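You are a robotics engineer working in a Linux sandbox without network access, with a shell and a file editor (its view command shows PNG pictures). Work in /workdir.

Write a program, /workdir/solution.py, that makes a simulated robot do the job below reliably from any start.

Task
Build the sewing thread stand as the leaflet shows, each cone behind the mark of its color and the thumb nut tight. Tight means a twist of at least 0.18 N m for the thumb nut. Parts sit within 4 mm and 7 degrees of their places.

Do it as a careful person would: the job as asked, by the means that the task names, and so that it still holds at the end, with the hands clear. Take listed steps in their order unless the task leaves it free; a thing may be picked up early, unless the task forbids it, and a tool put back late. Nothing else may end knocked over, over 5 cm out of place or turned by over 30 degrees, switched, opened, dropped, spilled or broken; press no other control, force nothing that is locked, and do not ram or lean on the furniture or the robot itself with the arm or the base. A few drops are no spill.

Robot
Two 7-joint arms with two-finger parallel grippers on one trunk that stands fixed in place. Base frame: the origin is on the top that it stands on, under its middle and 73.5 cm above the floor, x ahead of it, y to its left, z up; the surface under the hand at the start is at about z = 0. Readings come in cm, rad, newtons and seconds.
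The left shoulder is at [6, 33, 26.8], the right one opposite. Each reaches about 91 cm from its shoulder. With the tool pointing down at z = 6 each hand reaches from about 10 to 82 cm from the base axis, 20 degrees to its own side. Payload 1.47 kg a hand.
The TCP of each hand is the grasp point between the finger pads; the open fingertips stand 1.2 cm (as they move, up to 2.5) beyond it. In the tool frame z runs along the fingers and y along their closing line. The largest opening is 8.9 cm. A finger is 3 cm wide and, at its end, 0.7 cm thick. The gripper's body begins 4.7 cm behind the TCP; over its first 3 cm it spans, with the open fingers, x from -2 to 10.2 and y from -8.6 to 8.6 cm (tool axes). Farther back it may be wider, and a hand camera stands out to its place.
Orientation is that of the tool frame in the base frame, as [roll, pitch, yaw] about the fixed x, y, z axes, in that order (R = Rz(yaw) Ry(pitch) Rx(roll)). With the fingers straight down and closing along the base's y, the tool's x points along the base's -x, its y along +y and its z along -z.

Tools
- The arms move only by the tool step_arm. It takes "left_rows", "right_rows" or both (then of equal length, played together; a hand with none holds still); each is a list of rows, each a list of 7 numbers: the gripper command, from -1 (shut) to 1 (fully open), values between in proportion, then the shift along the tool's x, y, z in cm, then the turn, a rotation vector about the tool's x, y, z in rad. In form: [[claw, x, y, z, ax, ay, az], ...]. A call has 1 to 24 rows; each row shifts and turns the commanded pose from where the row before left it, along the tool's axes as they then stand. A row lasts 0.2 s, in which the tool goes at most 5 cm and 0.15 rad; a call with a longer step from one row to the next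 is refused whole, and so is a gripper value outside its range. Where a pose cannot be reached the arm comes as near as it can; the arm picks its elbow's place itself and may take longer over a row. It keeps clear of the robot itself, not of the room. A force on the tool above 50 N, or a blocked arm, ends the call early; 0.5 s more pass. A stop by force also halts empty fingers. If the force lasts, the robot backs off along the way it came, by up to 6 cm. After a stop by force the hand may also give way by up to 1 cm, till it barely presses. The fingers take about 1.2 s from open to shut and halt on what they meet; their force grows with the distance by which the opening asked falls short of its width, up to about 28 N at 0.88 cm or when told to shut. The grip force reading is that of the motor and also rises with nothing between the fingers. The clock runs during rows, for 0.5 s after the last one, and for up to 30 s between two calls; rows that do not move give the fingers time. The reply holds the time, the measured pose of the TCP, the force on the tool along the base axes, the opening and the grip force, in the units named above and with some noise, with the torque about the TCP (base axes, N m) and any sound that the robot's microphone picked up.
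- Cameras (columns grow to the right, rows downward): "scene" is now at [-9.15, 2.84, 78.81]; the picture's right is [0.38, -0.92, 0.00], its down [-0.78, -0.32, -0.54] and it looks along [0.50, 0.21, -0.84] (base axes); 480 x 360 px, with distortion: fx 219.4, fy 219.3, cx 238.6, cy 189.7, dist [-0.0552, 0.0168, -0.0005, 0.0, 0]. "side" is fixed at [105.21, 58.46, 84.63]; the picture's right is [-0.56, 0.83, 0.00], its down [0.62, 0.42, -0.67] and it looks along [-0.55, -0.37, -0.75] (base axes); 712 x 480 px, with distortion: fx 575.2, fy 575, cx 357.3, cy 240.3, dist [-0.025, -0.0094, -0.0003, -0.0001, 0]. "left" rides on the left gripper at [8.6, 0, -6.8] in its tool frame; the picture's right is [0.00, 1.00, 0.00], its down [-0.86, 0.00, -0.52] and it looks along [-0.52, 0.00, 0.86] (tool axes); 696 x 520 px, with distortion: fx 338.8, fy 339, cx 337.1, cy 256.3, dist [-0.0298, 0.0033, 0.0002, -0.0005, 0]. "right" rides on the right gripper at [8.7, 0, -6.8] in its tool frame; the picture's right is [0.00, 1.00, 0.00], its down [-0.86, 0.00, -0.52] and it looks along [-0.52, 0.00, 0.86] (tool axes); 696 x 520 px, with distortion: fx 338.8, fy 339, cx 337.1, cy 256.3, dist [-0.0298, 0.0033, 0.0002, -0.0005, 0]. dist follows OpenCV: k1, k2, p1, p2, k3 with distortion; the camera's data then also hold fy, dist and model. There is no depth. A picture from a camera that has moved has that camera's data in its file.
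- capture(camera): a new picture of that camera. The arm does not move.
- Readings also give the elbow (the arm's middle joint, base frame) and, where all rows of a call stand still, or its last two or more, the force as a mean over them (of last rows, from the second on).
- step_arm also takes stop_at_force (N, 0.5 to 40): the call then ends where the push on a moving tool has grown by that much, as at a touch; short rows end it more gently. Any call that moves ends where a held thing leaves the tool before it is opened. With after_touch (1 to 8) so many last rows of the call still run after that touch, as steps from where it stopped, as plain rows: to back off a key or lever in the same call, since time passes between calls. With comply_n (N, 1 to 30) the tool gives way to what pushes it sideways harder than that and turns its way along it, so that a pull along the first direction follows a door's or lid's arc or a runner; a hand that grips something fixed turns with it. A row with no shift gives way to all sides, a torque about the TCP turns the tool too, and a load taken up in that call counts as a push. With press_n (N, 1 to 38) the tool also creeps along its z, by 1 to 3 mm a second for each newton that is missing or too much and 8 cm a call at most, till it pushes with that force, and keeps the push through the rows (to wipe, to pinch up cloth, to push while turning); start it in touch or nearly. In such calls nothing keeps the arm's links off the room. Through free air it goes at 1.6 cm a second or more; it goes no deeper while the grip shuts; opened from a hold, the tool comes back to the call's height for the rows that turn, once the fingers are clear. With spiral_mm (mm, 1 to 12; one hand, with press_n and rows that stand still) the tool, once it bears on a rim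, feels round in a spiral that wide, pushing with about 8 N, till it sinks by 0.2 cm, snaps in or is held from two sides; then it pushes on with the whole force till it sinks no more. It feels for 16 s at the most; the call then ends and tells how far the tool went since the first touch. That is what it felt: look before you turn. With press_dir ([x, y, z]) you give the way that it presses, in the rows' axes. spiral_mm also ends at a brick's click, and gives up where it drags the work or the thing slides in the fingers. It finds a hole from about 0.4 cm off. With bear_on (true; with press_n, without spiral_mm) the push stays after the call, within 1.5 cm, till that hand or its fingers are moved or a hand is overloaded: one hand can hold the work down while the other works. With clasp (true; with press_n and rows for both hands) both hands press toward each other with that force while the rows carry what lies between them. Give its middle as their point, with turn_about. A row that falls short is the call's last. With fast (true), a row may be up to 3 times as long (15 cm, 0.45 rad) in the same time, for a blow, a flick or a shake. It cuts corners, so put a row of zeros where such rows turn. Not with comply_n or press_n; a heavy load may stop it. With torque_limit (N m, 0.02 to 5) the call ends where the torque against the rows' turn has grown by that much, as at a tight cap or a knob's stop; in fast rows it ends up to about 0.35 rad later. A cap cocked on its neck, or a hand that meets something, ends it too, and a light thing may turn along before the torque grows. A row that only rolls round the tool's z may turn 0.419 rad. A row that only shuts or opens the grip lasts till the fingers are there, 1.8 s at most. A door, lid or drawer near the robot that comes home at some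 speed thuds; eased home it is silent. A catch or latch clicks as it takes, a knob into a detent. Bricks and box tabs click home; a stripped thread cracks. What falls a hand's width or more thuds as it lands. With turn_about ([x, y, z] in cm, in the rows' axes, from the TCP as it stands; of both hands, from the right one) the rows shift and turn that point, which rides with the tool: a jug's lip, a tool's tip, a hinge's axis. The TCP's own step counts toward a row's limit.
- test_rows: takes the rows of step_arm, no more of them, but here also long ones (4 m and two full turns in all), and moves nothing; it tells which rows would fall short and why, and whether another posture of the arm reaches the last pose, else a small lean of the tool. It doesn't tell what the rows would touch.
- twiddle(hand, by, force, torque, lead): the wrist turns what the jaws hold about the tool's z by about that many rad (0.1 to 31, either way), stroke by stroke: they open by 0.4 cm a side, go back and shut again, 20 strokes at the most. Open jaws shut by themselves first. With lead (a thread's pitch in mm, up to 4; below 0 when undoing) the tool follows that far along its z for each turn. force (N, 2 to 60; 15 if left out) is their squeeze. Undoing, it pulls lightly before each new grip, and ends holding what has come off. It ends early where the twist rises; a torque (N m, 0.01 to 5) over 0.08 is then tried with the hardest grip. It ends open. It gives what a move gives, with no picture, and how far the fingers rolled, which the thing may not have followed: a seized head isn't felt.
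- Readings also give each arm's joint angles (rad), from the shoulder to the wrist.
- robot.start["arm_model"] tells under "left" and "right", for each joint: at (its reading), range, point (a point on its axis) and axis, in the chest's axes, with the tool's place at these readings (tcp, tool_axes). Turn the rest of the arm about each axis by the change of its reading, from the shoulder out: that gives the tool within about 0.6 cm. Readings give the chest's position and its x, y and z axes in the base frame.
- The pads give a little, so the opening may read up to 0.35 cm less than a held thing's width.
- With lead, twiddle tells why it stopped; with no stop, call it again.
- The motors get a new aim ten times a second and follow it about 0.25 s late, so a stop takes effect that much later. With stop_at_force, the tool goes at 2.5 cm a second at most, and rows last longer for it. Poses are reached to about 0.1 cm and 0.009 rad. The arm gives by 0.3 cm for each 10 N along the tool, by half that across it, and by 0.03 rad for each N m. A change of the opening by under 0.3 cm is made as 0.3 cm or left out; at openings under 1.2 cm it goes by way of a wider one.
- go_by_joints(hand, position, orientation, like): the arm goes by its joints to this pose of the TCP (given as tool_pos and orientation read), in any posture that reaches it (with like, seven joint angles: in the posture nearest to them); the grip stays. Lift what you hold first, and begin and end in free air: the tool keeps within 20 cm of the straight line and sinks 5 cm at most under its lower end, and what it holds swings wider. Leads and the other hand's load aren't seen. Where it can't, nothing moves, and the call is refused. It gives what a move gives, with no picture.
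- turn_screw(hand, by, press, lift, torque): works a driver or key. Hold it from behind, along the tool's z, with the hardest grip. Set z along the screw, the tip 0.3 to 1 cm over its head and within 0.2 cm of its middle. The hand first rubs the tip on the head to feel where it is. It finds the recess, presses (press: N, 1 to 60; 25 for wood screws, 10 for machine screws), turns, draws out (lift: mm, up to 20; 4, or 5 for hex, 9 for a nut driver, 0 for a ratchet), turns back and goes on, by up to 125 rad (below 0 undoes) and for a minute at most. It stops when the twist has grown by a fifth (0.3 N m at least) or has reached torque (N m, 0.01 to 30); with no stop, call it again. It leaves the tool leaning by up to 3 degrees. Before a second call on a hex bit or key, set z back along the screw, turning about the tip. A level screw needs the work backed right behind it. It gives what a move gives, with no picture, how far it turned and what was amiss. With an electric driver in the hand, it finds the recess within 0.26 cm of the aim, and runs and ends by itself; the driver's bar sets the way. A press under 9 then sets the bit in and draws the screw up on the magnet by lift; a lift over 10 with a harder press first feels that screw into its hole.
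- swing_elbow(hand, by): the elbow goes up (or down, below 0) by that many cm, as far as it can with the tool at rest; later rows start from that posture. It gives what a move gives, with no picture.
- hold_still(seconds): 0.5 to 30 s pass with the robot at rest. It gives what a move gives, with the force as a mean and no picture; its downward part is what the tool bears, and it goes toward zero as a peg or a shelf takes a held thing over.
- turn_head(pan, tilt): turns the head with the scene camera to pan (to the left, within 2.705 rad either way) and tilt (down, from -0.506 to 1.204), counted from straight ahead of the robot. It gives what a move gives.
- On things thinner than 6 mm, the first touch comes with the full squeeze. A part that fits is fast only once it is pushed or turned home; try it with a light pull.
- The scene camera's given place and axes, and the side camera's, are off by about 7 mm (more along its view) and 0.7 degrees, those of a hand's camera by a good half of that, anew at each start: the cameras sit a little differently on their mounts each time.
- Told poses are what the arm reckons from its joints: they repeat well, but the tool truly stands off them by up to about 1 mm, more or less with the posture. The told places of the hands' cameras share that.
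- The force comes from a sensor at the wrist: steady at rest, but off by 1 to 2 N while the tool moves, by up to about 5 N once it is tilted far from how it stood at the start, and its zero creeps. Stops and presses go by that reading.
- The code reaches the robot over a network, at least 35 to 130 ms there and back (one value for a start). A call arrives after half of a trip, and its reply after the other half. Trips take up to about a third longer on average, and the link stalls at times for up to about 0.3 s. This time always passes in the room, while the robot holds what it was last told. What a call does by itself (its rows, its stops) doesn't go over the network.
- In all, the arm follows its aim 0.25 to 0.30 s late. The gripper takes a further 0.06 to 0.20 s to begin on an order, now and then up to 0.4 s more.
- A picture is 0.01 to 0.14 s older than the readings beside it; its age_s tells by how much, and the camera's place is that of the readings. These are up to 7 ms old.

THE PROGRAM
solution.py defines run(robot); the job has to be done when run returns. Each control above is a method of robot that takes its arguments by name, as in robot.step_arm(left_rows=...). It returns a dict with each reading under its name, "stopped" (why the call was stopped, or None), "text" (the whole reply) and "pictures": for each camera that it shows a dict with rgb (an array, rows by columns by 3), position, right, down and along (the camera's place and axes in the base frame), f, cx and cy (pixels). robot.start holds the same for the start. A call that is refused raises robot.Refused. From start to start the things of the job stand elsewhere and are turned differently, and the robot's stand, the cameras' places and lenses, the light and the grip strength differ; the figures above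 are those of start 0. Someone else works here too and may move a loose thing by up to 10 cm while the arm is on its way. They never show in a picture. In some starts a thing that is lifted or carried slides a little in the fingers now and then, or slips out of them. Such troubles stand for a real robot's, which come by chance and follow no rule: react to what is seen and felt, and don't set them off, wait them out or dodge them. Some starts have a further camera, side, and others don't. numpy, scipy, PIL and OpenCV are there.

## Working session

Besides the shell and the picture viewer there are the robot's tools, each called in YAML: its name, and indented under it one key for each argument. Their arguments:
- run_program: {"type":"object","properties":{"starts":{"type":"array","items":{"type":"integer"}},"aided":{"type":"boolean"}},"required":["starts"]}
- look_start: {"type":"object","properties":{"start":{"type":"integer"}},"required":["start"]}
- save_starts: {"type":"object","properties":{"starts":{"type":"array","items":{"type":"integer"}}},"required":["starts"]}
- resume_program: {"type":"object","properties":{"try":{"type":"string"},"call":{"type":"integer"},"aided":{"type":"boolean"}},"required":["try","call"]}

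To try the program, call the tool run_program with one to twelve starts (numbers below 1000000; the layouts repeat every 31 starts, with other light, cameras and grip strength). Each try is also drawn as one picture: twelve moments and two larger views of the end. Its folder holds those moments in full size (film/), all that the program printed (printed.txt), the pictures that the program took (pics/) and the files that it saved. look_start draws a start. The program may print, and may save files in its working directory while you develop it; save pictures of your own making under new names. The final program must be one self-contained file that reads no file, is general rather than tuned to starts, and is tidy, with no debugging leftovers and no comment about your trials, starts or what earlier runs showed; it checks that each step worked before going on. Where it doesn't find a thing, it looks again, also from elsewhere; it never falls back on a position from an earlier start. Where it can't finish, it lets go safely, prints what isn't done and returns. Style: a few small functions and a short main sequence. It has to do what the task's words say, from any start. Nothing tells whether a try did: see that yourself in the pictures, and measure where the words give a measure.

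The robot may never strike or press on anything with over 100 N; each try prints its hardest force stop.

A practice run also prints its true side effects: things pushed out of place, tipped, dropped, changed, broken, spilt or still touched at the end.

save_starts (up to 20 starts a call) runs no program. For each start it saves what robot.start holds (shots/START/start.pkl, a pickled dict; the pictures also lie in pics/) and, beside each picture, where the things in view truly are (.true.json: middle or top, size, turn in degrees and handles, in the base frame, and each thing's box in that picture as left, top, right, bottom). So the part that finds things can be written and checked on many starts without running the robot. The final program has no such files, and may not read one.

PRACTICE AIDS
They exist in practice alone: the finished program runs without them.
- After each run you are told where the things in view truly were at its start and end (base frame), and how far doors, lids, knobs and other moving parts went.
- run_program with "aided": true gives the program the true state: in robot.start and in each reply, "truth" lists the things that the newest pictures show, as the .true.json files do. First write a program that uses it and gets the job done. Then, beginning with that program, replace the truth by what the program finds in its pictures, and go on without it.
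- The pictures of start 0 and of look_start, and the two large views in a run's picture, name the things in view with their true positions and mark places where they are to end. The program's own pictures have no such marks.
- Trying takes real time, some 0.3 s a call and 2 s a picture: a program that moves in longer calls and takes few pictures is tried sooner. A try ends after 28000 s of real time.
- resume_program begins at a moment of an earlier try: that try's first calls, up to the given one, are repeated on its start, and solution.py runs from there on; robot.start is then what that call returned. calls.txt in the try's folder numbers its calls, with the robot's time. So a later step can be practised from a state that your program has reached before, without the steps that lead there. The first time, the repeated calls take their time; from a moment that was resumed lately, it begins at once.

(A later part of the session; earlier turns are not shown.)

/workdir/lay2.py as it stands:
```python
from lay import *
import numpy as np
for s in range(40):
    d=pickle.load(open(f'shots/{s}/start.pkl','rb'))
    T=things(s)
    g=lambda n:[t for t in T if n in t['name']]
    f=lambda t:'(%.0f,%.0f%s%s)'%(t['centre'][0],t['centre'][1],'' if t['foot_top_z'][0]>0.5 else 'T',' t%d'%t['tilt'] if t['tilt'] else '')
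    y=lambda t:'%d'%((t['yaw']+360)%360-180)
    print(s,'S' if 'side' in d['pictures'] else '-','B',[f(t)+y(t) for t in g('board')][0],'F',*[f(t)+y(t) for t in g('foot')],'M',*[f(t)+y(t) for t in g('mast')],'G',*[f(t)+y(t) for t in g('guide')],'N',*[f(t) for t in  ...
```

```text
truly, at the end (base frame, cm): thread stand foot middle [50.1, 23.0, 2.7], turned 44.0 degrees; mast middle [66.9, 8.3, 8.7], turned 178.0 degrees; spindle middle [34.2, 19.7, 4.9], turned 178.0 degrees; cone holder middle [85.9, 7.1, 2.5], turned -76.0 degrees; red mini cone middle [24.4, 9.5, 4.5], turned 178.0 degrees; spindle middle [29.7, 19.8, 4.9], turned 178.0 degrees; cone holder middle [43.6, 5.6, 2.5], turned 94.0 degrees; yellow mini cone middle [78.7, 7.5, 4.5], turned -19.0 degrees; spindle middle [25.2, 19.9, 4.9], turned 178.0 degrees; cone holder middle [8.6, 12.8, 1.6], turned -55.0 degrees; blue mini cone middle [32.1, 9.2, 4.5], turned 178.0 degrees; guide arm middle [74.8, 23.0, 2.5], turned 178.0 degrees; thumb nut middle [18.4, 14.7, 1.7], turned -164.0 degrees; thread stand parts board middle [50.1, 16.2, 1.6], turned 178.0 degrees; thread stand leaflet middle [47.1, -11.5, 13.3], turned -178.0 degrees
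mv r [53.98 -6.27 40.  ] err [-0.02 -0.07 -0.04] 0.0 F [0.2, 0.3, 0.0] gap 8.9 t 1.4 q [ 0.06  0.37  0.64  1.14 -0.22  1.7  -2.51] 
mv r [ 30 -33  42] err [0.11 0.13 0.04] 0.0 F [0.3, 0.6, 0.1] gap 8.9 t 4.7 q [ 0.15 -0.73 -0.07  2.09 -0.05  1.77 -3.06] 
go l [50.   10.88 30.91] err [0.   0.04 0.02] 0.004 F [0.4, 0.3, -0.5] gap 8.9 t 11.0 q [ 0.64  0.19 -0.05  1.57 -0.25  1.56  2.18] 
go l [15.88 16.   28.91] err [-0.03  0.02 -0.06] 0.001 F [-0.1, 0.0, -0.2] gap 8.9 t 13.4 q [ 1.35 -1.15  0.05  2.7  -0.26  1.52  1.37] 
go l [45.03 15.   26.24] err [-0.    0.    0.03] 0.001 F [0.1, 0.0, -0.2] gap 8.9 t 15.3 q [ 0.48 -0.41  0.02  2.48 -0.3   0.71  0.7 ] 
go l [70.53 14.   26.51] err [ 0.05  0.01 -0.04] 0.003 F [-0.1, -0.1, -0.1] gap 8.9 t 17.5 q [ 0.31  0.41  0.    1.52 -0.16  0.85  0.41] 
go l [50.   21.2  23.52] err [-0.01  0.    0.03] 0.003 F [-0.3, 0.1, -0.5] gap 8.9 t 21.0 q [ 0.02 -0.06 -0.02  2.17  0.68  1.14 -1.91] 
go l [24.99 23.71 26.71] err [-0.05  0.04 -0.06] 0.005 F [-0.2, -0.3, -0.2] gap 8.9 t 23.1 q [ 0.12 -1.16 -0.03  2.79  0.31  1.42 -1.33] 
go l [70.3  22.67 26.24] err [ 0.04  0.02 -0.02] 0.005 F [-0.2, 0.1, -0.3] gap 8.9 t 25.9 q [ 0.04  0.48 -0.01  1.38  0.45  1.15 -1.36]

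start 30: the program ran to its end; ended at 43 s after 42 calls; force stops 0; side effects: none; picture: runs/011_start30/film.png
truly, at the start (base frame, cm): thread stand foot middle [50.0, 10.5, 2.7], turned 180.0 degrees; mast middle [67.0, 8.5, 8.7], turned 180.0 degrees; spindle middle [34.0, 19.0, 4.9], turned 180.0 degrees; cone holder middle [83.0, 10.6, 2.5], turned -46.0 degrees; red mini cone middle [24.5, 8.5, 4.5], turned -180.0 degrees; spindle middle [29.5, 19.0, 4.9], turned 180.0 degrees; cone holder middle [75.1, 32.5, 1.6], turned 103.0 degrees; yellow mini cone middle [74.0, 8.5, 4.5], turned -180.0 degrees; spindle middle [25.0, 19.0, 4.9], turned 180.0 degrees; cone holder middle [38.4, 31.2, 1.6], turned 89.0 degrees; blue mini cone middle [32.2, 8.5, 4.5], turned -180.0 degrees; guide arm middle [74.5, 23.5, 2.5], turned 180.0 degrees; thumb nut middle [16.3, 22.5, 1.7], turned 27.0 degrees; thread stand leaflet middle [50.2, -9.7, 13.3], turned 175.0 degrees; thread stand parts board middle [50.0, 16.0, 1.6], turned -180.0 degrees
truly, at the end (base frame, cm): thread stand foot middle [50.0, 10.5, 2.7], turned 180.0 degrees; mast middle [67.0, 8.5, 8.7], turned 180.0 degrees; spindle middle [34.0, 19.0, 4.9], turned 180.0 degrees; cone holder middle [83.0, 10.6, 2.5], turned -46.0 degrees; red mini cone middle [24.5, 8.5, 4.5], turned -180.0 degrees; spindle middle [29.5, 19.0, 4.9], turned 180.0 degrees; cone holder middle [75.1, 32.5, 1.6], turned 103.0 degrees; yellow mini cone middle [74.0, 8.5, 4.5], turned -180.0 degrees; spindle middle [25.0, 19.0, 4.9], turned 180.0 degrees; cone holder middle [38.4, 31.2, 1.6], turned 89.0 degrees; blue mini cone middle [32.2, 8.5, 4.5], turned -180.0 degrees; guide arm middle [74.5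, 23.5, 2.5], turned 180.0 degrees; thumb nut middle [16.3, 22.5, 1.7], turned 27.0 degrees; thread stand parts board middle [50.0, 16.0, 1.6], turned -180.0 degrees; thread stand leaflet middle [50.2, -9.7, 13.3], turned 175.0 degrees
1] 0.003 F [-0.1, 0.0, -0.4] gap 8.9 t 1.4 q [ 0.51  0.64  0.33  0.65 -0.2   1.87 -2.43] 
mv r [ 30 -33  42] err [-0.07  0.02  0.05] 0.005 F [0.1, -0.3, 0.3] gap 8.9 t 4.3 q [ 0.39 -0.76 -0.2   2.09 -0.14  1.79 -2.93] 
go l [50.   10.88 30.91] err [ 0.02  0.05 -0.01] 0.001 F [0.1, -0.5, -0.1] gap 8.9 t 6.8 q [ 0.59  0.18  0.    1.58 -0.26  1.56  2.19] 
go l [15.88 16.   28.91] err [-0.04 -0.02  0.02] 0.006 F [0.2, -0.1, 0.5] gap 8.9 t 9.2 q [ 1.35 -1.15  0.05  2.7  -0.26  1.52  1.37] 
go l [45.03 15.   26.24] err [ 0.01  0.05 -0.01] 0.005 F [0.5, 0.1, 1.0] gap 8.9 t 11.0 q [ 0.49 -0.41  0.01  2.48 -0.3   0.71  0.69] 
go l [70.53 14.   26.51] err [ 0.05  0.04 -0.02] 0.004 F [0.1, 0.1, 0.5] gap 8.9 t 13.0 q [ 0.32  0.41 -0.    1.52 -0.16  0.85  0.4 ] 
go l [50.   21.2  23.52] err [-0.02 -0.01 -0.  ] 0.003 F [-0.1, 1.2, -0.1] gap 8.9 t 16.4 q [ 0.01 -0.06 -0.02  2.18  0.68  1.13 -1.91] 
go l [24.99 23.71 26.71] err [-0.    0.04 -0.02] 0.006 F [0.0, 1.1, 0.1] gap 8.9 t 18.5 q [ 0.12 -1.16 -0.03  2.78  0.31  1.42 -1.33] 
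go l [70.3  22.67 26.24] err [ 0.06 -0.05  0.  ] 0.005 F [-0.2, 0.9, 0.2] gap 8.9 t 21.2 q [ 0.04  0.48 -0.01  1.38  0.45  1.15 -1.36] 
go l [50. 20. 24.] err [-0.06 -0.01  0.01] 0.004 F [0.0, 0.1, -0.2] gap 8.9 t 25.1 q [ 0.31 -0.04 -0.02  2.06 -0.    1.13  0.29] 
(0, 0, 1) [49.97 19.97 22.97] [1.59 2.   2.  ] 25.9
(0, 0, 0) [49.96 19.97 23.  ] [1.59 2.   2.  ] 26.7
(0, 0, 0) [49.97 19.98 23.  ] [1.59 2.   2.  ] 27.5
(0, 0.05, 0) [49.97 19.98 23.  ] [1.59 2.   2.  ] 28.3
(0, 0.05, 0) [49.98 19.9  22.98] [1.59 2.   2.  ] 29.1
(0, 0.05, 0) [49.99 19.91 22.99] [1.59 2.   2.  ] 29.9
(0, 0.05, 0) [50.02 19.77 22.98] [1.59 2.   2.  ] 30.7
(0, -0.05, 0) [50.01 19.9  22.98] [1.59 3.   2.  ] 31.5
(0, -0.05, 0) [50.   19.88 22.98] [1.59 2.   2.  ] 32.3
(0, -0.05, 0) [50.   19.98 22.99] [1.59 3.   2.  ] 33.1
(0, -0.05, 0) [49.99 19.97 22.98] [1.59 2.   2.  ] 34.0
(0, 0, 0.5) [50.   19.97 22.43] [1.59 2.   2.  ] 34.8
(0.1, 0, 0) [50.1  20.01 22.55] [1.59 2.   2.  ] 35.6
(-0.1, 0, 0) [49.97 19.98 22.52] [1.59 2.   2.  ] 36.5
(-0.1, 0, 0) [49.92 19.94 22.52] [1.59 2.   2.  ] 37.3
(0, 0, 0.5) [49.92 19.96 21.99] [1.59 2.   2.  ] 38.1
(0, 0, 0.5) [49.94 19.97 21.49] [1.59 2.   2.  ] 38.9
(0, 0, -0.5) [49.91 19.98 22.  ] [1.59 3.   2.  ] 39.7
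(0, 0, 0) [49.91 19.98 21.99] [1.59 2.   2.  ] 40.5
(0, 0.1, 0.5) [49.85 19.88 21.53] [1.59 2.   2.  ] 41.3
(0, -0.1, 0.3) [49.91 20.01 21.16] [1.59 2.   2.  ] 42.1
(0, 0.1, 0.3) [49.85 19.88 20.86] [1.59 3.   2.  ] 43.0
```

```bash
cd /workdir; ls; ls dev; ls runs; for d in runs/011_*; do echo $d $(stat -c %y $d/v0.pkl | cut -c12-19) $(stat -c %y $d/v6.pkl | cut -c12-19); done; ls runs/011_start0; cat dev/x_lib.py
```

```text
dev
lay.py
lay2.py
mont.py
pics
runs
shots
solution.py
start0
ba.py
cam.py
e1.py
e2.py
e3.py
e4.py
e5.py
e6.py
e7.py
e8.py
kin.py
x_lib.py
003_start0
004_start0
005_start0
006_start0
007_start0
008_start7
009_start7
010_start7
011_start0
011_start1
011_start11
011_start15
011_start22
011_start24
011_start26
011_start28
011_start3
011_start30
011_start4
011_start6
runs/011_start0 06:11:40 06:11:59
runs/011_start1 06:12:03 06:12:22
runs/011_start11 06:11:21 06:11:40
runs/011_start15 06:11:23 06:11:42
runs/011_start22 06:12:04 06:12:22
runs/011_start24 06:12:05 06:12:23
runs/011_start26 06:11:43 06:12:02
runs/011_start28 06:11:25 06:11:44
runs/011_start3 06:12:04 06:12:23
runs/011_start30 06:11:43 06:12:02
runs/011_start4 06:11:44 06:12:03
runs/011_start6 06:11:21 06:11:39
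calls.txt
film
film.png
pics
printed.txt
solution.py
truth.pkl
v0.pkl
v1.pkl
v2.pkl
v3.pkl
v4.pkl
v5.pkl
v6.pkl
import numpy as np, pickle, time
from scipy.spatial.transform import Rotation as Rot
np.set_printoptions(precision=2,suppress=True,linewidth=200)
UP=np.array([0,0,1.])
def turn(axis,deg): return Rot.from_euler(axis,deg,degrees=True).as_matrix()
def hand_axes(heading,lean=0):
    """camera on the side `heading`; lean>0: fingers point toward that side"""
    return turn('z',heading)@turn('y',-lean)@np.diag([1.,-1.,-1.])
class Chain:
    def __init__(s,m,chest):
        s.pt=np.array(m['point'])+chest; s.ax=np.array(m['axis']); s.ax/=np.linalg.norm(s.ax,axis=1)[:,None]
        s.at=np.array(m['at']); s.rng=np.array(m['range']); s.tcp=np.array(m['tcp'])+chest
        s.axes=Rot.from_matrix(np.array(m['tool_axes']).T).as_matrix()
    def fk(s,q):
        Q=Rot.from_rotvec(s.ax*(q-s.at)[:,None]).as_matrix()
        R=np.eye(3);t=np.zeros(3);P=[];A=[]
        for p,a,r in zip(s.pt,s.ax,Q):
            P.append(R@p+t);A.append(R@a); t=t+R@(p-r@p);R=R@r
        return R@s.tcp+t,R@s.axes,np.array(P),np.array(A)
    def ik(s,pos,rot):
        d=pos-18*rot[:,2]-s.pt[0]; az=np.arctan2(d[1],d[0]); r=np.clip(np.hypot(d[0],d[1]),20,70)
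        q=np.array([az*s.ax[0,2],(r-45)/28,0,3.4-r/32,0,1.2,0])
        R=s.fk(q)[1]; q[6]=np.arctan2(rot[:,0]@R[:,1],rot[:,0]@R[:,0])*np.sign(s.fk(q)[3][6]@R[:,2])
        W=np.array([1,1,0.15,1,1,1,1])
        for i in range(40):
            p,R,P,A=s.fk(q)
            e=np.r_[(pos-p)/30,Rot.from_matrix(rot@R.T).as_rotvec()]
            if np.abs(e).max()<5e-4: return q
            J=np.r_[np.cross(A,p-P).T/30,A.T]*W
            dq=W*(J.T@np.linalg.solve(J@J.T+1e-4*np.eye(6),e))
            q=np.clip(q+dq/max(1,np.abs(dq).max()/.5),s.rng[:,0]+.05,s.rng[:,1]-.05)
class Bot:
    def __init__(s,robot):
        s.r=robot; s.st=robot.start; s.claw={'left':1.,'right':1.}; s.n=0; s.log=[]
        s.ch={h:Chain(m,np.array(robot.start['chest position'])) for h,m in (robot.start.get('arm_model') or pickle.load(open('/workdir/shots/0/start.pkl','rb'))['arm_model']).items()}
    def pose(s,h):
        return np.array(s.st[h+'_tool_pos']), Rot.from_euler('xyz',s.st[h+'_orientation']).as_matrix()
    def rows(s,h,p,R,claw=None,v=4.,w=0.14):
        p0,R0=s.pose(h); p=np.array(p,float)
        rv=Rot.from_matrix(R0.T@R).as_rotvec()
        n=int(max(1,np.ceil(np.linalg.norm(p-p0)/v),np.ceil(np.linalg.norm(rv)/w)))
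        c=s.claw[h] if claw is None else claw
        out=[];Rc=R0
        for i in range(n):
            out.append([c,*(Rc.T@(p-p0)/n),*(rv/n)]); Rc=Rc@Rot.from_rotvec(rv/n).as_matrix()
        return [[float(x) for x in r] for r in out]
    def step(s,h,rows,**k):
        s.st=s.r.step_arm(**{h+'_rows':rows},**k); s.claw[h]=rows[-1][0]
        return s.st
    def show(s,h,p,R,tag=''):
        q,Q=s.pose(h)
        print(tag,h[0],np.array(p),'err',q-p,round(Rot.from_matrix(Q.T@R).magnitude(),3),'F',s.st[h+'_ft_force'],'gap',s.st[h+'_finger_gap'],'t',s.st['time_s'],'q',np.array(s.st[h+'_joint angles']),s.st['stopped'] or '')
    def move(s,h,p,R=None,claw=None,v=4.,w=0.14,**k):
        if R is None: R=s.pose(h)[1]
        rows=s.rows(h,p,R,claw,v,w)
        for i in range(0,len(rows),24):
            s.step(h,rows[i:i+24],**k)
            if s.st['stopped']: break
        s.show(h,p,R,'mv')
    def go(s,h,p,R):
        p=np.array(p,float); q=s.ch[h].ik(p,R)
        if q is None: print('no ik',p); return False
        try: s.st=s.r.go_by_joints(hand=h,position=p.tolist(),orientation=Rot.from_matrix(R).as_euler('xyz').tolist(),like=q.tolist())
        except s.r.Refused as e: print('refused',p,q,e); return False
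        s.show(h,p,R,'go'); 
        dq=np.array(s.st[h+'_joint angles'])-q
        if np.abs(dq).max()>.1: print('   dq',dq)
        return True
    def snap(s,cam,name):
        st=s.r.capture(camera=cam); p=dict(st['pictures'][cam])
        p['st']={k:v for k,v in s.st.items() if k not in('pictures','truth')}
        pickle.dump(p,open(name+'.pkl','wb')); return p
    def lookpose(s,target,heading,lean,d):
        R=hand_axes(heading,lean); cam=np.array(target)-d*(R@np.array([-0.518,0,0.8555]))
        return cam-R@np.array([8.6,0,-6.8]),R
def extra(st):
    return ' | '.join(l for l in st['text'].split('\n') if not any(l.startswith(k) for k in('time_s','right','chest','head','left_joint','left_elbow','left joints','left_orien')))
def claw(gap): return float(np.clip(gap/4.45-1,-1,1))
def tr(st,name,near=None):
    T=[t for t in st['truth'] if name in t['name']]
    if near is not None: T.sort(key=lambda t:np.linalg.norm(np.array(t['centre'][:2])-near[:2]))
    return T[0] if T else None
```

```bash
cd /workdir; cat dev/cam.py; cat dev/ba.py; cat mont.py; cat lay.py; cat dev/e8.py
```

```text
import numpy as np,cv2,pickle
from scipy.spatial.transform import Rotation as Rot
class View:
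    def __init__(s,p,fix=np.zeros(6)):
        if isinstance(p,str): p=pickle.load(open(p,'rb'))
        s.p=p; s.rgb=p['rgb']; 
        R=np.array([p['right'],p['down'],p['along']]).T
        u,_,v=np.linalg.svd(R); s.R0=u@v; s.c0=np.array(p['position'],float); s.set(fix)
    def set(s,fix):
        s.R=s.R0@Rot.from_rotvec(fix[3:6]).as_matrix(); s.c=s.c0+s.R0@fix[:3]
    def proj(s,X):
        p=s.p; Y=(np.asarray(X,float)-s.c)@s.R
        x=Y[...,0]/Y[...,2];y=Y[...,1]/Y[...,2];r=x*x+y*y
        k1,k2,p1,p2,k3=p['dist']; g=1+r*(k1+r*(k2+r*k3))
        return np.stack([p['f']*(x*g+2*p1*x*y+p2*(r+2*x*x))+p['cx'],p['fy']*(y*g+p1*(r+2*y*y)+2*p2*x*y)+p['cy']],-1)
    def ray(s,uv):
        p=s.p;K=np.array([[p['f'],0,p['cx']],[0,p['fy'],p['cy']],[0,0,1]])
        uv=np.asarray(uv,float)
        n=cv2.undistortPoints(uv.reshape(-1,1,2),K,np.array(p['dist'],float)).reshape(uv.shape)
        return np.concatenate([n,np.ones(uv.shape[:-1]+(1,))],-1)@s.R.T
    def hit(s,uv,z):
        d=s.ray(uv); return s.c+d*((z-s.c[2])/d[...,2])[...,None]
    def plane(s,o,a,b,ra,rb,k):
        A,B=np.meshgrid(np.arange(ra[0],ra[1],1/k),np.arange(rb[1],rb[0],-1/k))
        uv=s.proj(np.array(o)+A[...,None]*np.array(a)+B[...,None]*np.array(b)).astype(np.float32)
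        im=cv2.remap(s.rgb,uv[...,0],uv[...,1],cv2.INTER_CUBIC)[:,:,::-1].copy()
        return im
def grid(im,ra,rb,k,step=0.5):
    im=im.copy()
    for a in np.arange(np.ceil(ra[0]/step)*step,ra[1],step):
        x=int(round((a-ra[0])*k)); 
        im[::4,min(x,im.shape[1]-1)]=(0,255,255) if abs(a-round(a))<1e-6 else (255,0,255)
        if abs(a-round(a))<1e-6: cv2.putText(im,'%g'%a,(x+2,12),0,0.45,(0,0,255))
    for b in np.arange(np.ceil(rb[0]/step)*step,rb[1],step):
        y=int(round((rb[1]-b)*k))
        im[min(y,im.shape[0]-1),::4]=(0,255,255) if abs(b-round(b))<1e-6 else (255,0,255)
        if abs(b-round(b))<1e-6: cv2.putText(im,'%g'%b,(2,y-2),0,0.45,(0,0,255))
    return im
import sys,glob;sys.path[:0]=['dev','.']
from cam import *
from scipy.optimize import least_squares
from scipy.ndimage import map_coordinates,gaussian_filter
np.set_printoptions(precision=3,suppress=True,linewidth=200)
CAMR=np.array([[0,1,0],[-0.8555,0,-0.518],[-0.518,0,0.8555]]).T
def circle(c,r,n=24):
    a=np.arange(n)*2*np.pi/n; u=np.c_[np.cos(a),np.sin(a),0*a]
    return np.array(c)+r*u,np.c_[-u[:,1],u[:,0],0*a]
def rect(c,w,h,n=4):
    P=[];T=[]
    for (a,b) in [((1,-1),(1,1)),((1,1),(-1,1)),((-1,1),(-1,-1)),((-1,-1),(1,-1))]:
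        a=np.array([a[0]*w/2,a[1]*h/2,0]);b=np.array([b[0]*w/2,b[1]*h/2,0])
        for t in np.linspace(.25,.75,n): P.append(c+a+(b-a)*t);T.append((b-a)/np.linalg.norm(b-a))
    return np.array(P),np.array(T)
names='x y z yaw rx ry sp my mw mh by bz hr br sy sz sw sh ow oh'.split()
x0=np.array([50,10.6,2.3,0,0,0,8.5,4.85,2.4,.8,2.1,1.17,.45,1.25,-3.9,2.2,1.68,1.16,2.68,2.15])
def model(x):
    d=dict(zip(names,x)); L=[];G=[]
    for i in(-1,0,1):
        L+=[rect(np.array([i*d['sp'],d['my'],0]),d['mw'],d['mh'],6),circle([i*d['sp'],d['by'],d['bz']],d['hr'],16),circle([i*d['sp'],d['by'],d['bz']],d['br'],16)];G+=[0,1,2]
    L+=[rect(np.array([0,d['sy'],d['sz']]),d['sw'],d['sh']),rect(np.array([0,d['sy'],d['sz']]),d['ow'],d['oh'])];G+=[3,4]
    R=Rot.from_euler('xyz',[d['rx'],d['ry'],d['yaw']]).as_matrix()
    return np.vstack([l[0] for l in L])@R.T+x[:3],np.vstack([l[1] for l in L])@R.T,np.concatenate([[g]*len(l[0]) for g,l in zip(G,L)])
def edges(v,P,T,G,reach):
    uv=v.proj(P);t=v.proj(P+.01*T)-uv;t/=np.linalg.norm(t,axis=1)[:,None];n=np.c_[t[:,1],-t[:,0]]
    s=np.arange(-reach-.5,reach+.51,.25);S=uv[:,None]+s[None,:,None]*n[:,None]
    pr=np.stack([map_coordinates(v.im[...,c],[S[...,1],S[...,0]],order=1) for c in range(3)],-1)
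    g=np.linalg.norm(pr[:,4:]-pr[:,:-4],axis=-1); s=s[2:-2]
    k=g.argmax(1); ok=(k>1)&(k<len(s)-2)&(g.max(1)>4)
    w=np.clip(g-.6*g.max(1)[:,None],0,None)*(abs(s[None]-s[k][:,None])<1.6); o=(w*s).sum(1)/w.sum(1)
    return uv+o[:,None]*n,n,ok
if __name__=='__main__':
  for mode in ['cam','tcp']:
    V=[]
    for f in sorted(glob.glob(sys.argv[1])):
        v=View(f);v.im=gaussian_filter(v.rgb.astype(float),(.6,.6,0));V.append(v)
        if mode=='tcp':
            st=v.p['st'];R=Rot.from_euler('xyz',st['left_orientation']).as_matrix()
            v.c0=st['left_tool_pos']+R@[8.63,0,-6.75];v.R0=Rot.from_matrix(R@CAMR).as_matrix()
    x=np.r_[x0,np.zeros(6)]
    for it,reach in enumerate([4,3,3,2,2,1.5,1.5]):
        for v in V:v.set(x[-6:])
        P,T,G=model(x[:-6]);E=[edges(v,P,T,G,reach) for v in V]
        def res(x,split=False):
            P,T,G=model(x[:-6]);r=[]
            for v,(q,n,ok) in zip(V,E):
                v.set(x[-6:]);r.append((((v.proj(P)-q)*n).sum(1))*ok)
            return r if split else np.concatenate(r+[[100*(x[1]-10.6)]])
        x=least_squares(res,x,loss='cauchy',f_scale=.5).x
    r=np.array(res(x,True));OK=np.array([e[2] for e in E])
    print(mode,{n:round(float(a),3) for n,a in zip(names,x)},x[-6:]);print('med res',[np.median(abs(r[:,G==g][OK[:,G==g]])).round(2) for g in range(5)])
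    # per view offset
    O=[]
    for v,(q,n,ok) in zip(V,E):
        P=model(x[:-6])[0]
        O.append(least_squares(lambda o:(((v.proj(P+o)-q)*n).sum(1))*ok,np.zeros(3),loss='cauchy',f_scale=.5).x)
    print((np.array(O).T*10).round(1),np.std(O,0)*10)
import sys,cv2,numpy as np,pickle
# mont.py out cols scale [-r] files...
def load(f):
    if f.endswith('.pkl'): return pickle.load(open(f,'rb'))['rgb'][:,:,::-1].copy()
    return cv2.imread(f)
def mont(ims,cols,sc=1.0):
    ims=[cv2.resize(i,None,fx=sc,fy=sc,interpolation=cv2.INTER_CUBIC if sc>1 else cv2.INTER_AREA) if sc!=1 else i for i in ims]
    H=max(i.shape[0] for i in ims);W=max(i.shape[1] for i in ims)
    rows=(len(ims)+cols-1)//cols
    o=np.zeros((rows*H,cols*W,3),np.uint8)
    for k,i in enumerate(ims): o[k//cols*H:k//cols*H+i.shape[0],k%cols*W:k%cols*W+i.shape[1]]=i
    return o
if __name__=='__main__':
    a=sys.argv[1:]; rot='-r' in a
    if rot:a.remove('-r')
    ims=[load(f) for f in a[3:]]
    if rot: ims=[i[::-1,::-1].copy() for i in ims]
    cv2.imwrite(a[0],mont(ims,int(a[1]),float(a[2])))
import json,glob,pickle,sys
def things(s):
    T={}
    for f in sorted(glob.glob(f'shots/{s}/pics/*.true.json')):
        for t in json.load(open(f))['things']:
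            T[(t['name'],tuple(t['centre']))]=t
    return list(T.values())
if __name__=='__main__':
  for s in range(int(sys.argv[1]),int(sys.argv[2])):
    d=pickle.load(open(f'shots/{s}/start.pkl','rb'))
    print('==',s,list(d['pictures']),'L',d['left_tool_pos'],'R',d['right_tool_pos'],'chest',d['chest position'],d['chest axes'][0],d['head pan, tilt'])
    for t in sorted(things(s),key=lambda t:t['name']):
        print('   ',t['name'][-14:],t['centre'],t['size'],t['yaw'],t['tilt'] or '',t['foot_top_z'])
def run(robot):
    b=Bot(robot); L='left'
    p,R=b.pose('right'); b.move('right',[p[0],p[1],40],R); b.move('right',[30,-33,42],R)
    def look(name,cam,h,l):
        R=hand_axes(h,l)
        if b.go(L,np.array(cam)-R@[8.63,0,-6.75],R):
            b.snap(L,name)
    look('v0',[50,17,40],90,18)
    look('v1',[22,16,38],0,18)
    look('v2',[50,15,36],0,25)
    look('v3',[76,14,36],0,22)
    look('v4',[50,18,34],-90,35)
    look('v5',[26,18,36],-80,20)
    look('v6',[72,18,36],-70,25)
    T={}
    for c in('scene','left'):
        robot.capture(camera=c)
    b.st=robot.hold_still(seconds=.5)
    pickle.dump(b.st['truth'],open('truth.pkl','wb'))
    if abs(robot.start['left_tool_pos'][0]-41.49)<.1:
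        b.go(L,[50,20,24],hand_axes(0,0))
        for d in [(0,0,1),(0,0,0),(0,0,0),(0,.05,0),(0,.05,0),(0,.05,0),(0,.05,0),(0,-.05,0),(0,-.05,0),(0,-.05,0),(0,-.05,0),(0,0,.5),(.1,0,0),(-.1,0,0),(-.1,0,0),(0,0,.5),(0,0,.5),(0,0,-.5),(0,0,0),(0,.1,.5),(0,-.1,.3),(0,.1,.3)]:
            b.step(L,[[1,*d,0,0,0]]); p,R=b.pose(L); print(d,p,Rot.from_matrix(hand_axes(0,0).T@R).as_rotvec()*1000,b.st['time_s'])
```

```bash
cd /workdir; python mont.py /tmp/a.png 3 0.95 runs/011_start0/v{0,1,2,3,4,5}.pkl; python mont.py /tmp/b.png 3 0.95 runs/011_start6/v{0,1,2,3,4,6}.pkl; python lay2.py | head -50
```

```text
0 S B (50,16T)0 F (50,11)0 M (67,8)0 G (74,24)0 N (18,22) H (85,7) (52,32T) (13,24) C r(23,7) y(74,8) b(32,8) S (34,19) 3 L (53,-12T)12
1 S B (51,18T)4 F (52,12)4 M (69,12)4 G (75,27)4 N (19,22) H (56,25) (80,20) (10,17T) C r(24,9) y(80,13) b(34,8) S (35,20) 3 L (52,-12T)-1
2 S B (52,15T)0 F (52,9)0 M (68,7)0 G (76,22)0 N (20,21) H (68,33T) (36,33T) (18,9) C r(26,7) y(76,7) b(35,7) S (36,18) 3 L (49,-10T)1
3 S B (52,16T)-3 F (51,11)-3 M (68,8)-3 G (76,23)-3 N (21,25) H (86,8) (61,25) (4,15T) C r(24,9) y(75,8) b(34,10) S (36,20) 3 L (51,-11T)-2
4 S B (50,16T)0 F (50,11)0 M (67,8)0 G (74,24)0 N (16,17) H (87,10) (71,29T t19) (37,32T) C r(24,8) y(79,10) b(32,8) S (34,19) 3 L (52,-11T)6
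5 S B (50,16T)0 F (50,10)0 M (67,8)0 G (74,24)0 N (19,11) H (76,32T) (51,30T t14) (33,32T) C r(26,8) y(74,8) b(33,9) S (34,19) 3 L (52,-12T)-6
6 S B (66,-62T)0 F (49,21 t1)-104 M (67,8)0 G (74,24)0 N (18,22) H (87,15) (73,33T) (22,30T t15) C r(24,8) y(77,9) b(32,8) S (34,19) 3 L
7 S B (50,16T)0 F (50,11)0 M (67,8)0 G (74,24)0 N (18,22) H (72,32T) (41,25) (35,32T) C r(24,8) y(74,8) b(32,8) S (34,19) 3 L (52,-11T)5
8 S B (50,15T)0 F (49,12)177 M (68,8)0 G (75,23)0 N (18,20) H (84,32T) (60,24) (29,30T) C r(25,8) y(74,8) b(33,8) S (35,18) 3 L (49,-10T)-5
9 S B (51,16T)-1 F (51,10)-1 M (68,8)-1 G (76,23)-1 N (20,23) H (69,34T) (81,6) (42,32T) C r(27,7) y(75,8) b(33,8) S (35,19) 3 L (49,-10T)2
10 S B (50,16T)0 F (50,11)0 M (67,8)0 G (74,24)0 N (18,22) H (65,34T) (84,17) (40,27) C r(24,8) y(82,8) b(33,7) S (34,19) 3 L (53,-10T)2
11 S B (51,15T)-1 F (51,20 t1)-71 M (68,8)-1 G (76,22)-1 N (19,22) H (85,8) (70,33T) (29,28T t24) C r(26,8) y(76,6) b(35,7) S (35,19) 3 L (47,-12T)-5
12 S B (50,16T)0 F (50,10)0 M (67,8)0 G (74,24)0 N (16,15) H (78,17) (64,34T) (33,30T) C r(24,8) y(83,8) b(32,8) S (34,19) 3 L (51,-12T)-10
13 S B (51,15T)0 F (51,9)0 M (68,8)0 G (76,22)0 N (20,15) H (86,8) (64,28T t17) (36,33T) C r(22,6) y(75,8) b(34,7) S (35,18) 3 L (53,-10T)2
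14 S B (50,16T)0 F (50,10)0 M (67,8)0 G (74,24)0 N (20,21) H (81,-4T) (54,26) (44,32T) C r(24,8) y(75,9) b(33,9) S (34,19) 3 L (48,-9T)-5
15 S B (55,15T)0 F (53,19 t1)-96 M (72,8)0 G (79,23)0 N (23,21) H (67,33T) (69,16) (35,27) C r(29,8) y(79,8) b(37,8) S (39,18) 3 L (52,-8T)0
16 S B (50,16T)0 F (50,10)0 M (67,8)0 G (74,24)0 N (20,19) H (58,33T) (80,-3T) (18,32T) C r(24,8) y(85,9) b(31,10) S (34,19) 3 L (48,-12T)-5
17 S B (50,16T)0 F (50,10)0 M (67,8)0 G (74,24)0 N (18,22) H (58,21) (64,32T) (21,-6T) C r(24,8) y(74,7) b(32,8) S (34,19) 3 L (51,-10T)-4
18 S B (50,16T)0 F (50,11)0 M (67,8)0 G (74,24)0 N (18,22) H (68,32T) (47,23) (11,14T t22) C r(24,8) y(73,10) b(32,8) S (34,19) 3 L (50,-11T)-3
19 S B (50,16T)-1 F (50,10)-1 M (67,8)-1 G (75,22)-1 N (20,20) H (86,2T t22) (70,32T) (22,32T) C r(24,9) y(73,6) b(32,8) S (34,19) 3 L (50,-10T)3
20 S B (50,16T)0 F (50,10)0 M (67,8)0 G (74,24)0 N (18,22) H (60,33T) (78,-5T) (18,27) C r(24,8) y(74,8) b(32,8) S (34,19) 3 L (48,-11T)0
21 S B (50,16T)0 F (50,11)0 M (67,8)0 G (74,24)0 N (19,12) H (71,31T) (54,22) (36,28) C r(24,8) y(83,7) b(32,8) S (34,19) 3 L (48,-10T)-1
22 S B (50,16T)0 F (50,10)0 M (67,8)0 G (74,24)0 N (16,21) H (65,33T) (47,25) (34,33T) C r(20,7) y(74,8) b(32,8) S (34,19) 3 L (48,-10T)-3
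23 S B (52,18T)4 F (52,13)4 M (69,12)4 G (76,27)4 N (19,22) H (58,29) (46,29) (17,16) C r(28,8) y(82,11) b(34,9) S (36,20) 3 L (50,-11T)-3
24 S B (50,18T)2 F (50,12)2 M (68,11)2 G (74,26)2 N (18,23) H (87,11) (51,30) (41,30T t24) C r(22,9) y(75,12) b(32,10) S (34,20) 3 L (52,-12T)3
25 S B (50,16T)0 F (50,10)0 M (67,8)0 G (74,24)0 N (18,22) H (57,22) (82,30T t15) (51,32T) C r(20,8) y(74,9) b(32,8) S (34,19) 3 L (47,-11T)-4
26 S B (52,15T)0 F (52,9)0 M (69,7)0 G (76,22)0 N (21,14) H (59,24) (40,33T) (18,2T t23) C r(26,7) y(81,6) b(34,7) S (36,18) 3 L (49,-11T)0
27 S B (50,17T)0 F (50,12)0 M (67,10)0 G (74,25)0 N (20,19) H (89,16T t17) (52,26) (34,27) C r(24,11) y(84,10) b(32,10) S (34,20) 3 L (50,-10T)-10
28 S B (50,16T)-2 F (50,23)-136 M (67,8)-2 G (75,23)-2 N (18,15) H (86,7) (44,6) (9,13T) C r(24,10) y(79,8) b(32,9) S (34,20) 3 L (47,-12T)2
29 S B (50,16T)0 F (51,20 t1)104 M (67,8)0 G (74,24)0 N (18,22) H (68,18) (74,31T) (24,34T) C r(24,8) y(85,8) b(32,8) S (34,19) 3 L (49,-9T)-1
30 S B (50,16T)0 F (50,10)0 M (67,8)0 G (74,24)0 N (16,22) H (83,11) (75,32T) (38,31T) C r(24,8) y(74,8) b(32,8) S (34,19) 3 L (50,-10T)-5
31 S B (50,16T)0 F (50,11)0 M (67,8)0 G (74,24)0 N (18,22) H (85,7) (52,32T) (13,24) C r(23,7) y(74,8) b(32,8) S (34,19) 3 L (53,-12T)12
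32 S B (51,18T)4 F (52,12)4 M (69,12)4 G (75,27)4 N (19,22) H (56,25) (80,20) (10,17T) C r(24,9) y(80,13) b(34,8) S (35,20) 3 L (52,-12T)-1
33 S B (52,15T)0 F (52,9)0 M (68,7)0 G (76,22)0 N (20,21) H (68,33T) (36,33T) (18,9) C r(26,7) y(76,7) b(35,7) S (36,18) 3 L (49,-10T)1
34 S B (52,16T)-3 F (51,11)-3 M (68,8)-3 G (76,22)-3 N (21,25) H (86,8) (61,25) (4,15T) C r(24,9) y(75,8) b(34,10) S (36,20) 3 L (51,-11T)-2
35 S B (50,16T)0 F (50,11)0 M (67,8)0 G (74,24)0 N (16,17) H (87,10) (71,29T t19) (37,32T) C r(24,8) y(79,10) b(32,8) S (34,19) 3 L (52,-11T)6
36 S B (50,16T)0 F (50,10)0 M (67,8)0 G (74,24)0 N (19,11) H (76,32T) (51,30T t14) (33,32T) C r(26,8) y(74,8) b(33,9) S (34,19) 3 L (52,-12T)-6
37 S B (50,16T)0 F (49,21 t1)-104 M (67,8)0 G (74,24)0 N (18,22) H (87,15) (73,33T) (22,30T t15) C r(24,8) y(77,9) b(32,8) S (34,19) 3 L (51,-8T)-1
38 S B (50,16T)0 F (50,10)0 M (67,8)0 G (74,24)0 N (18,22) H (72,32T) (41,25) (35,32T) C r(24,8) y(74,8) b(32,8) S (34,19) 3 L (52,-11T)5
39 S B (50,15T)0 F (49,12)177 M (68,8)0 G (75,23)0 N (18,20) H (84,32T) (60,24) (29,30T) C r(25,8) y(74,8) b(33,8) S (35,18) 3 L (49,-10T)-5
```

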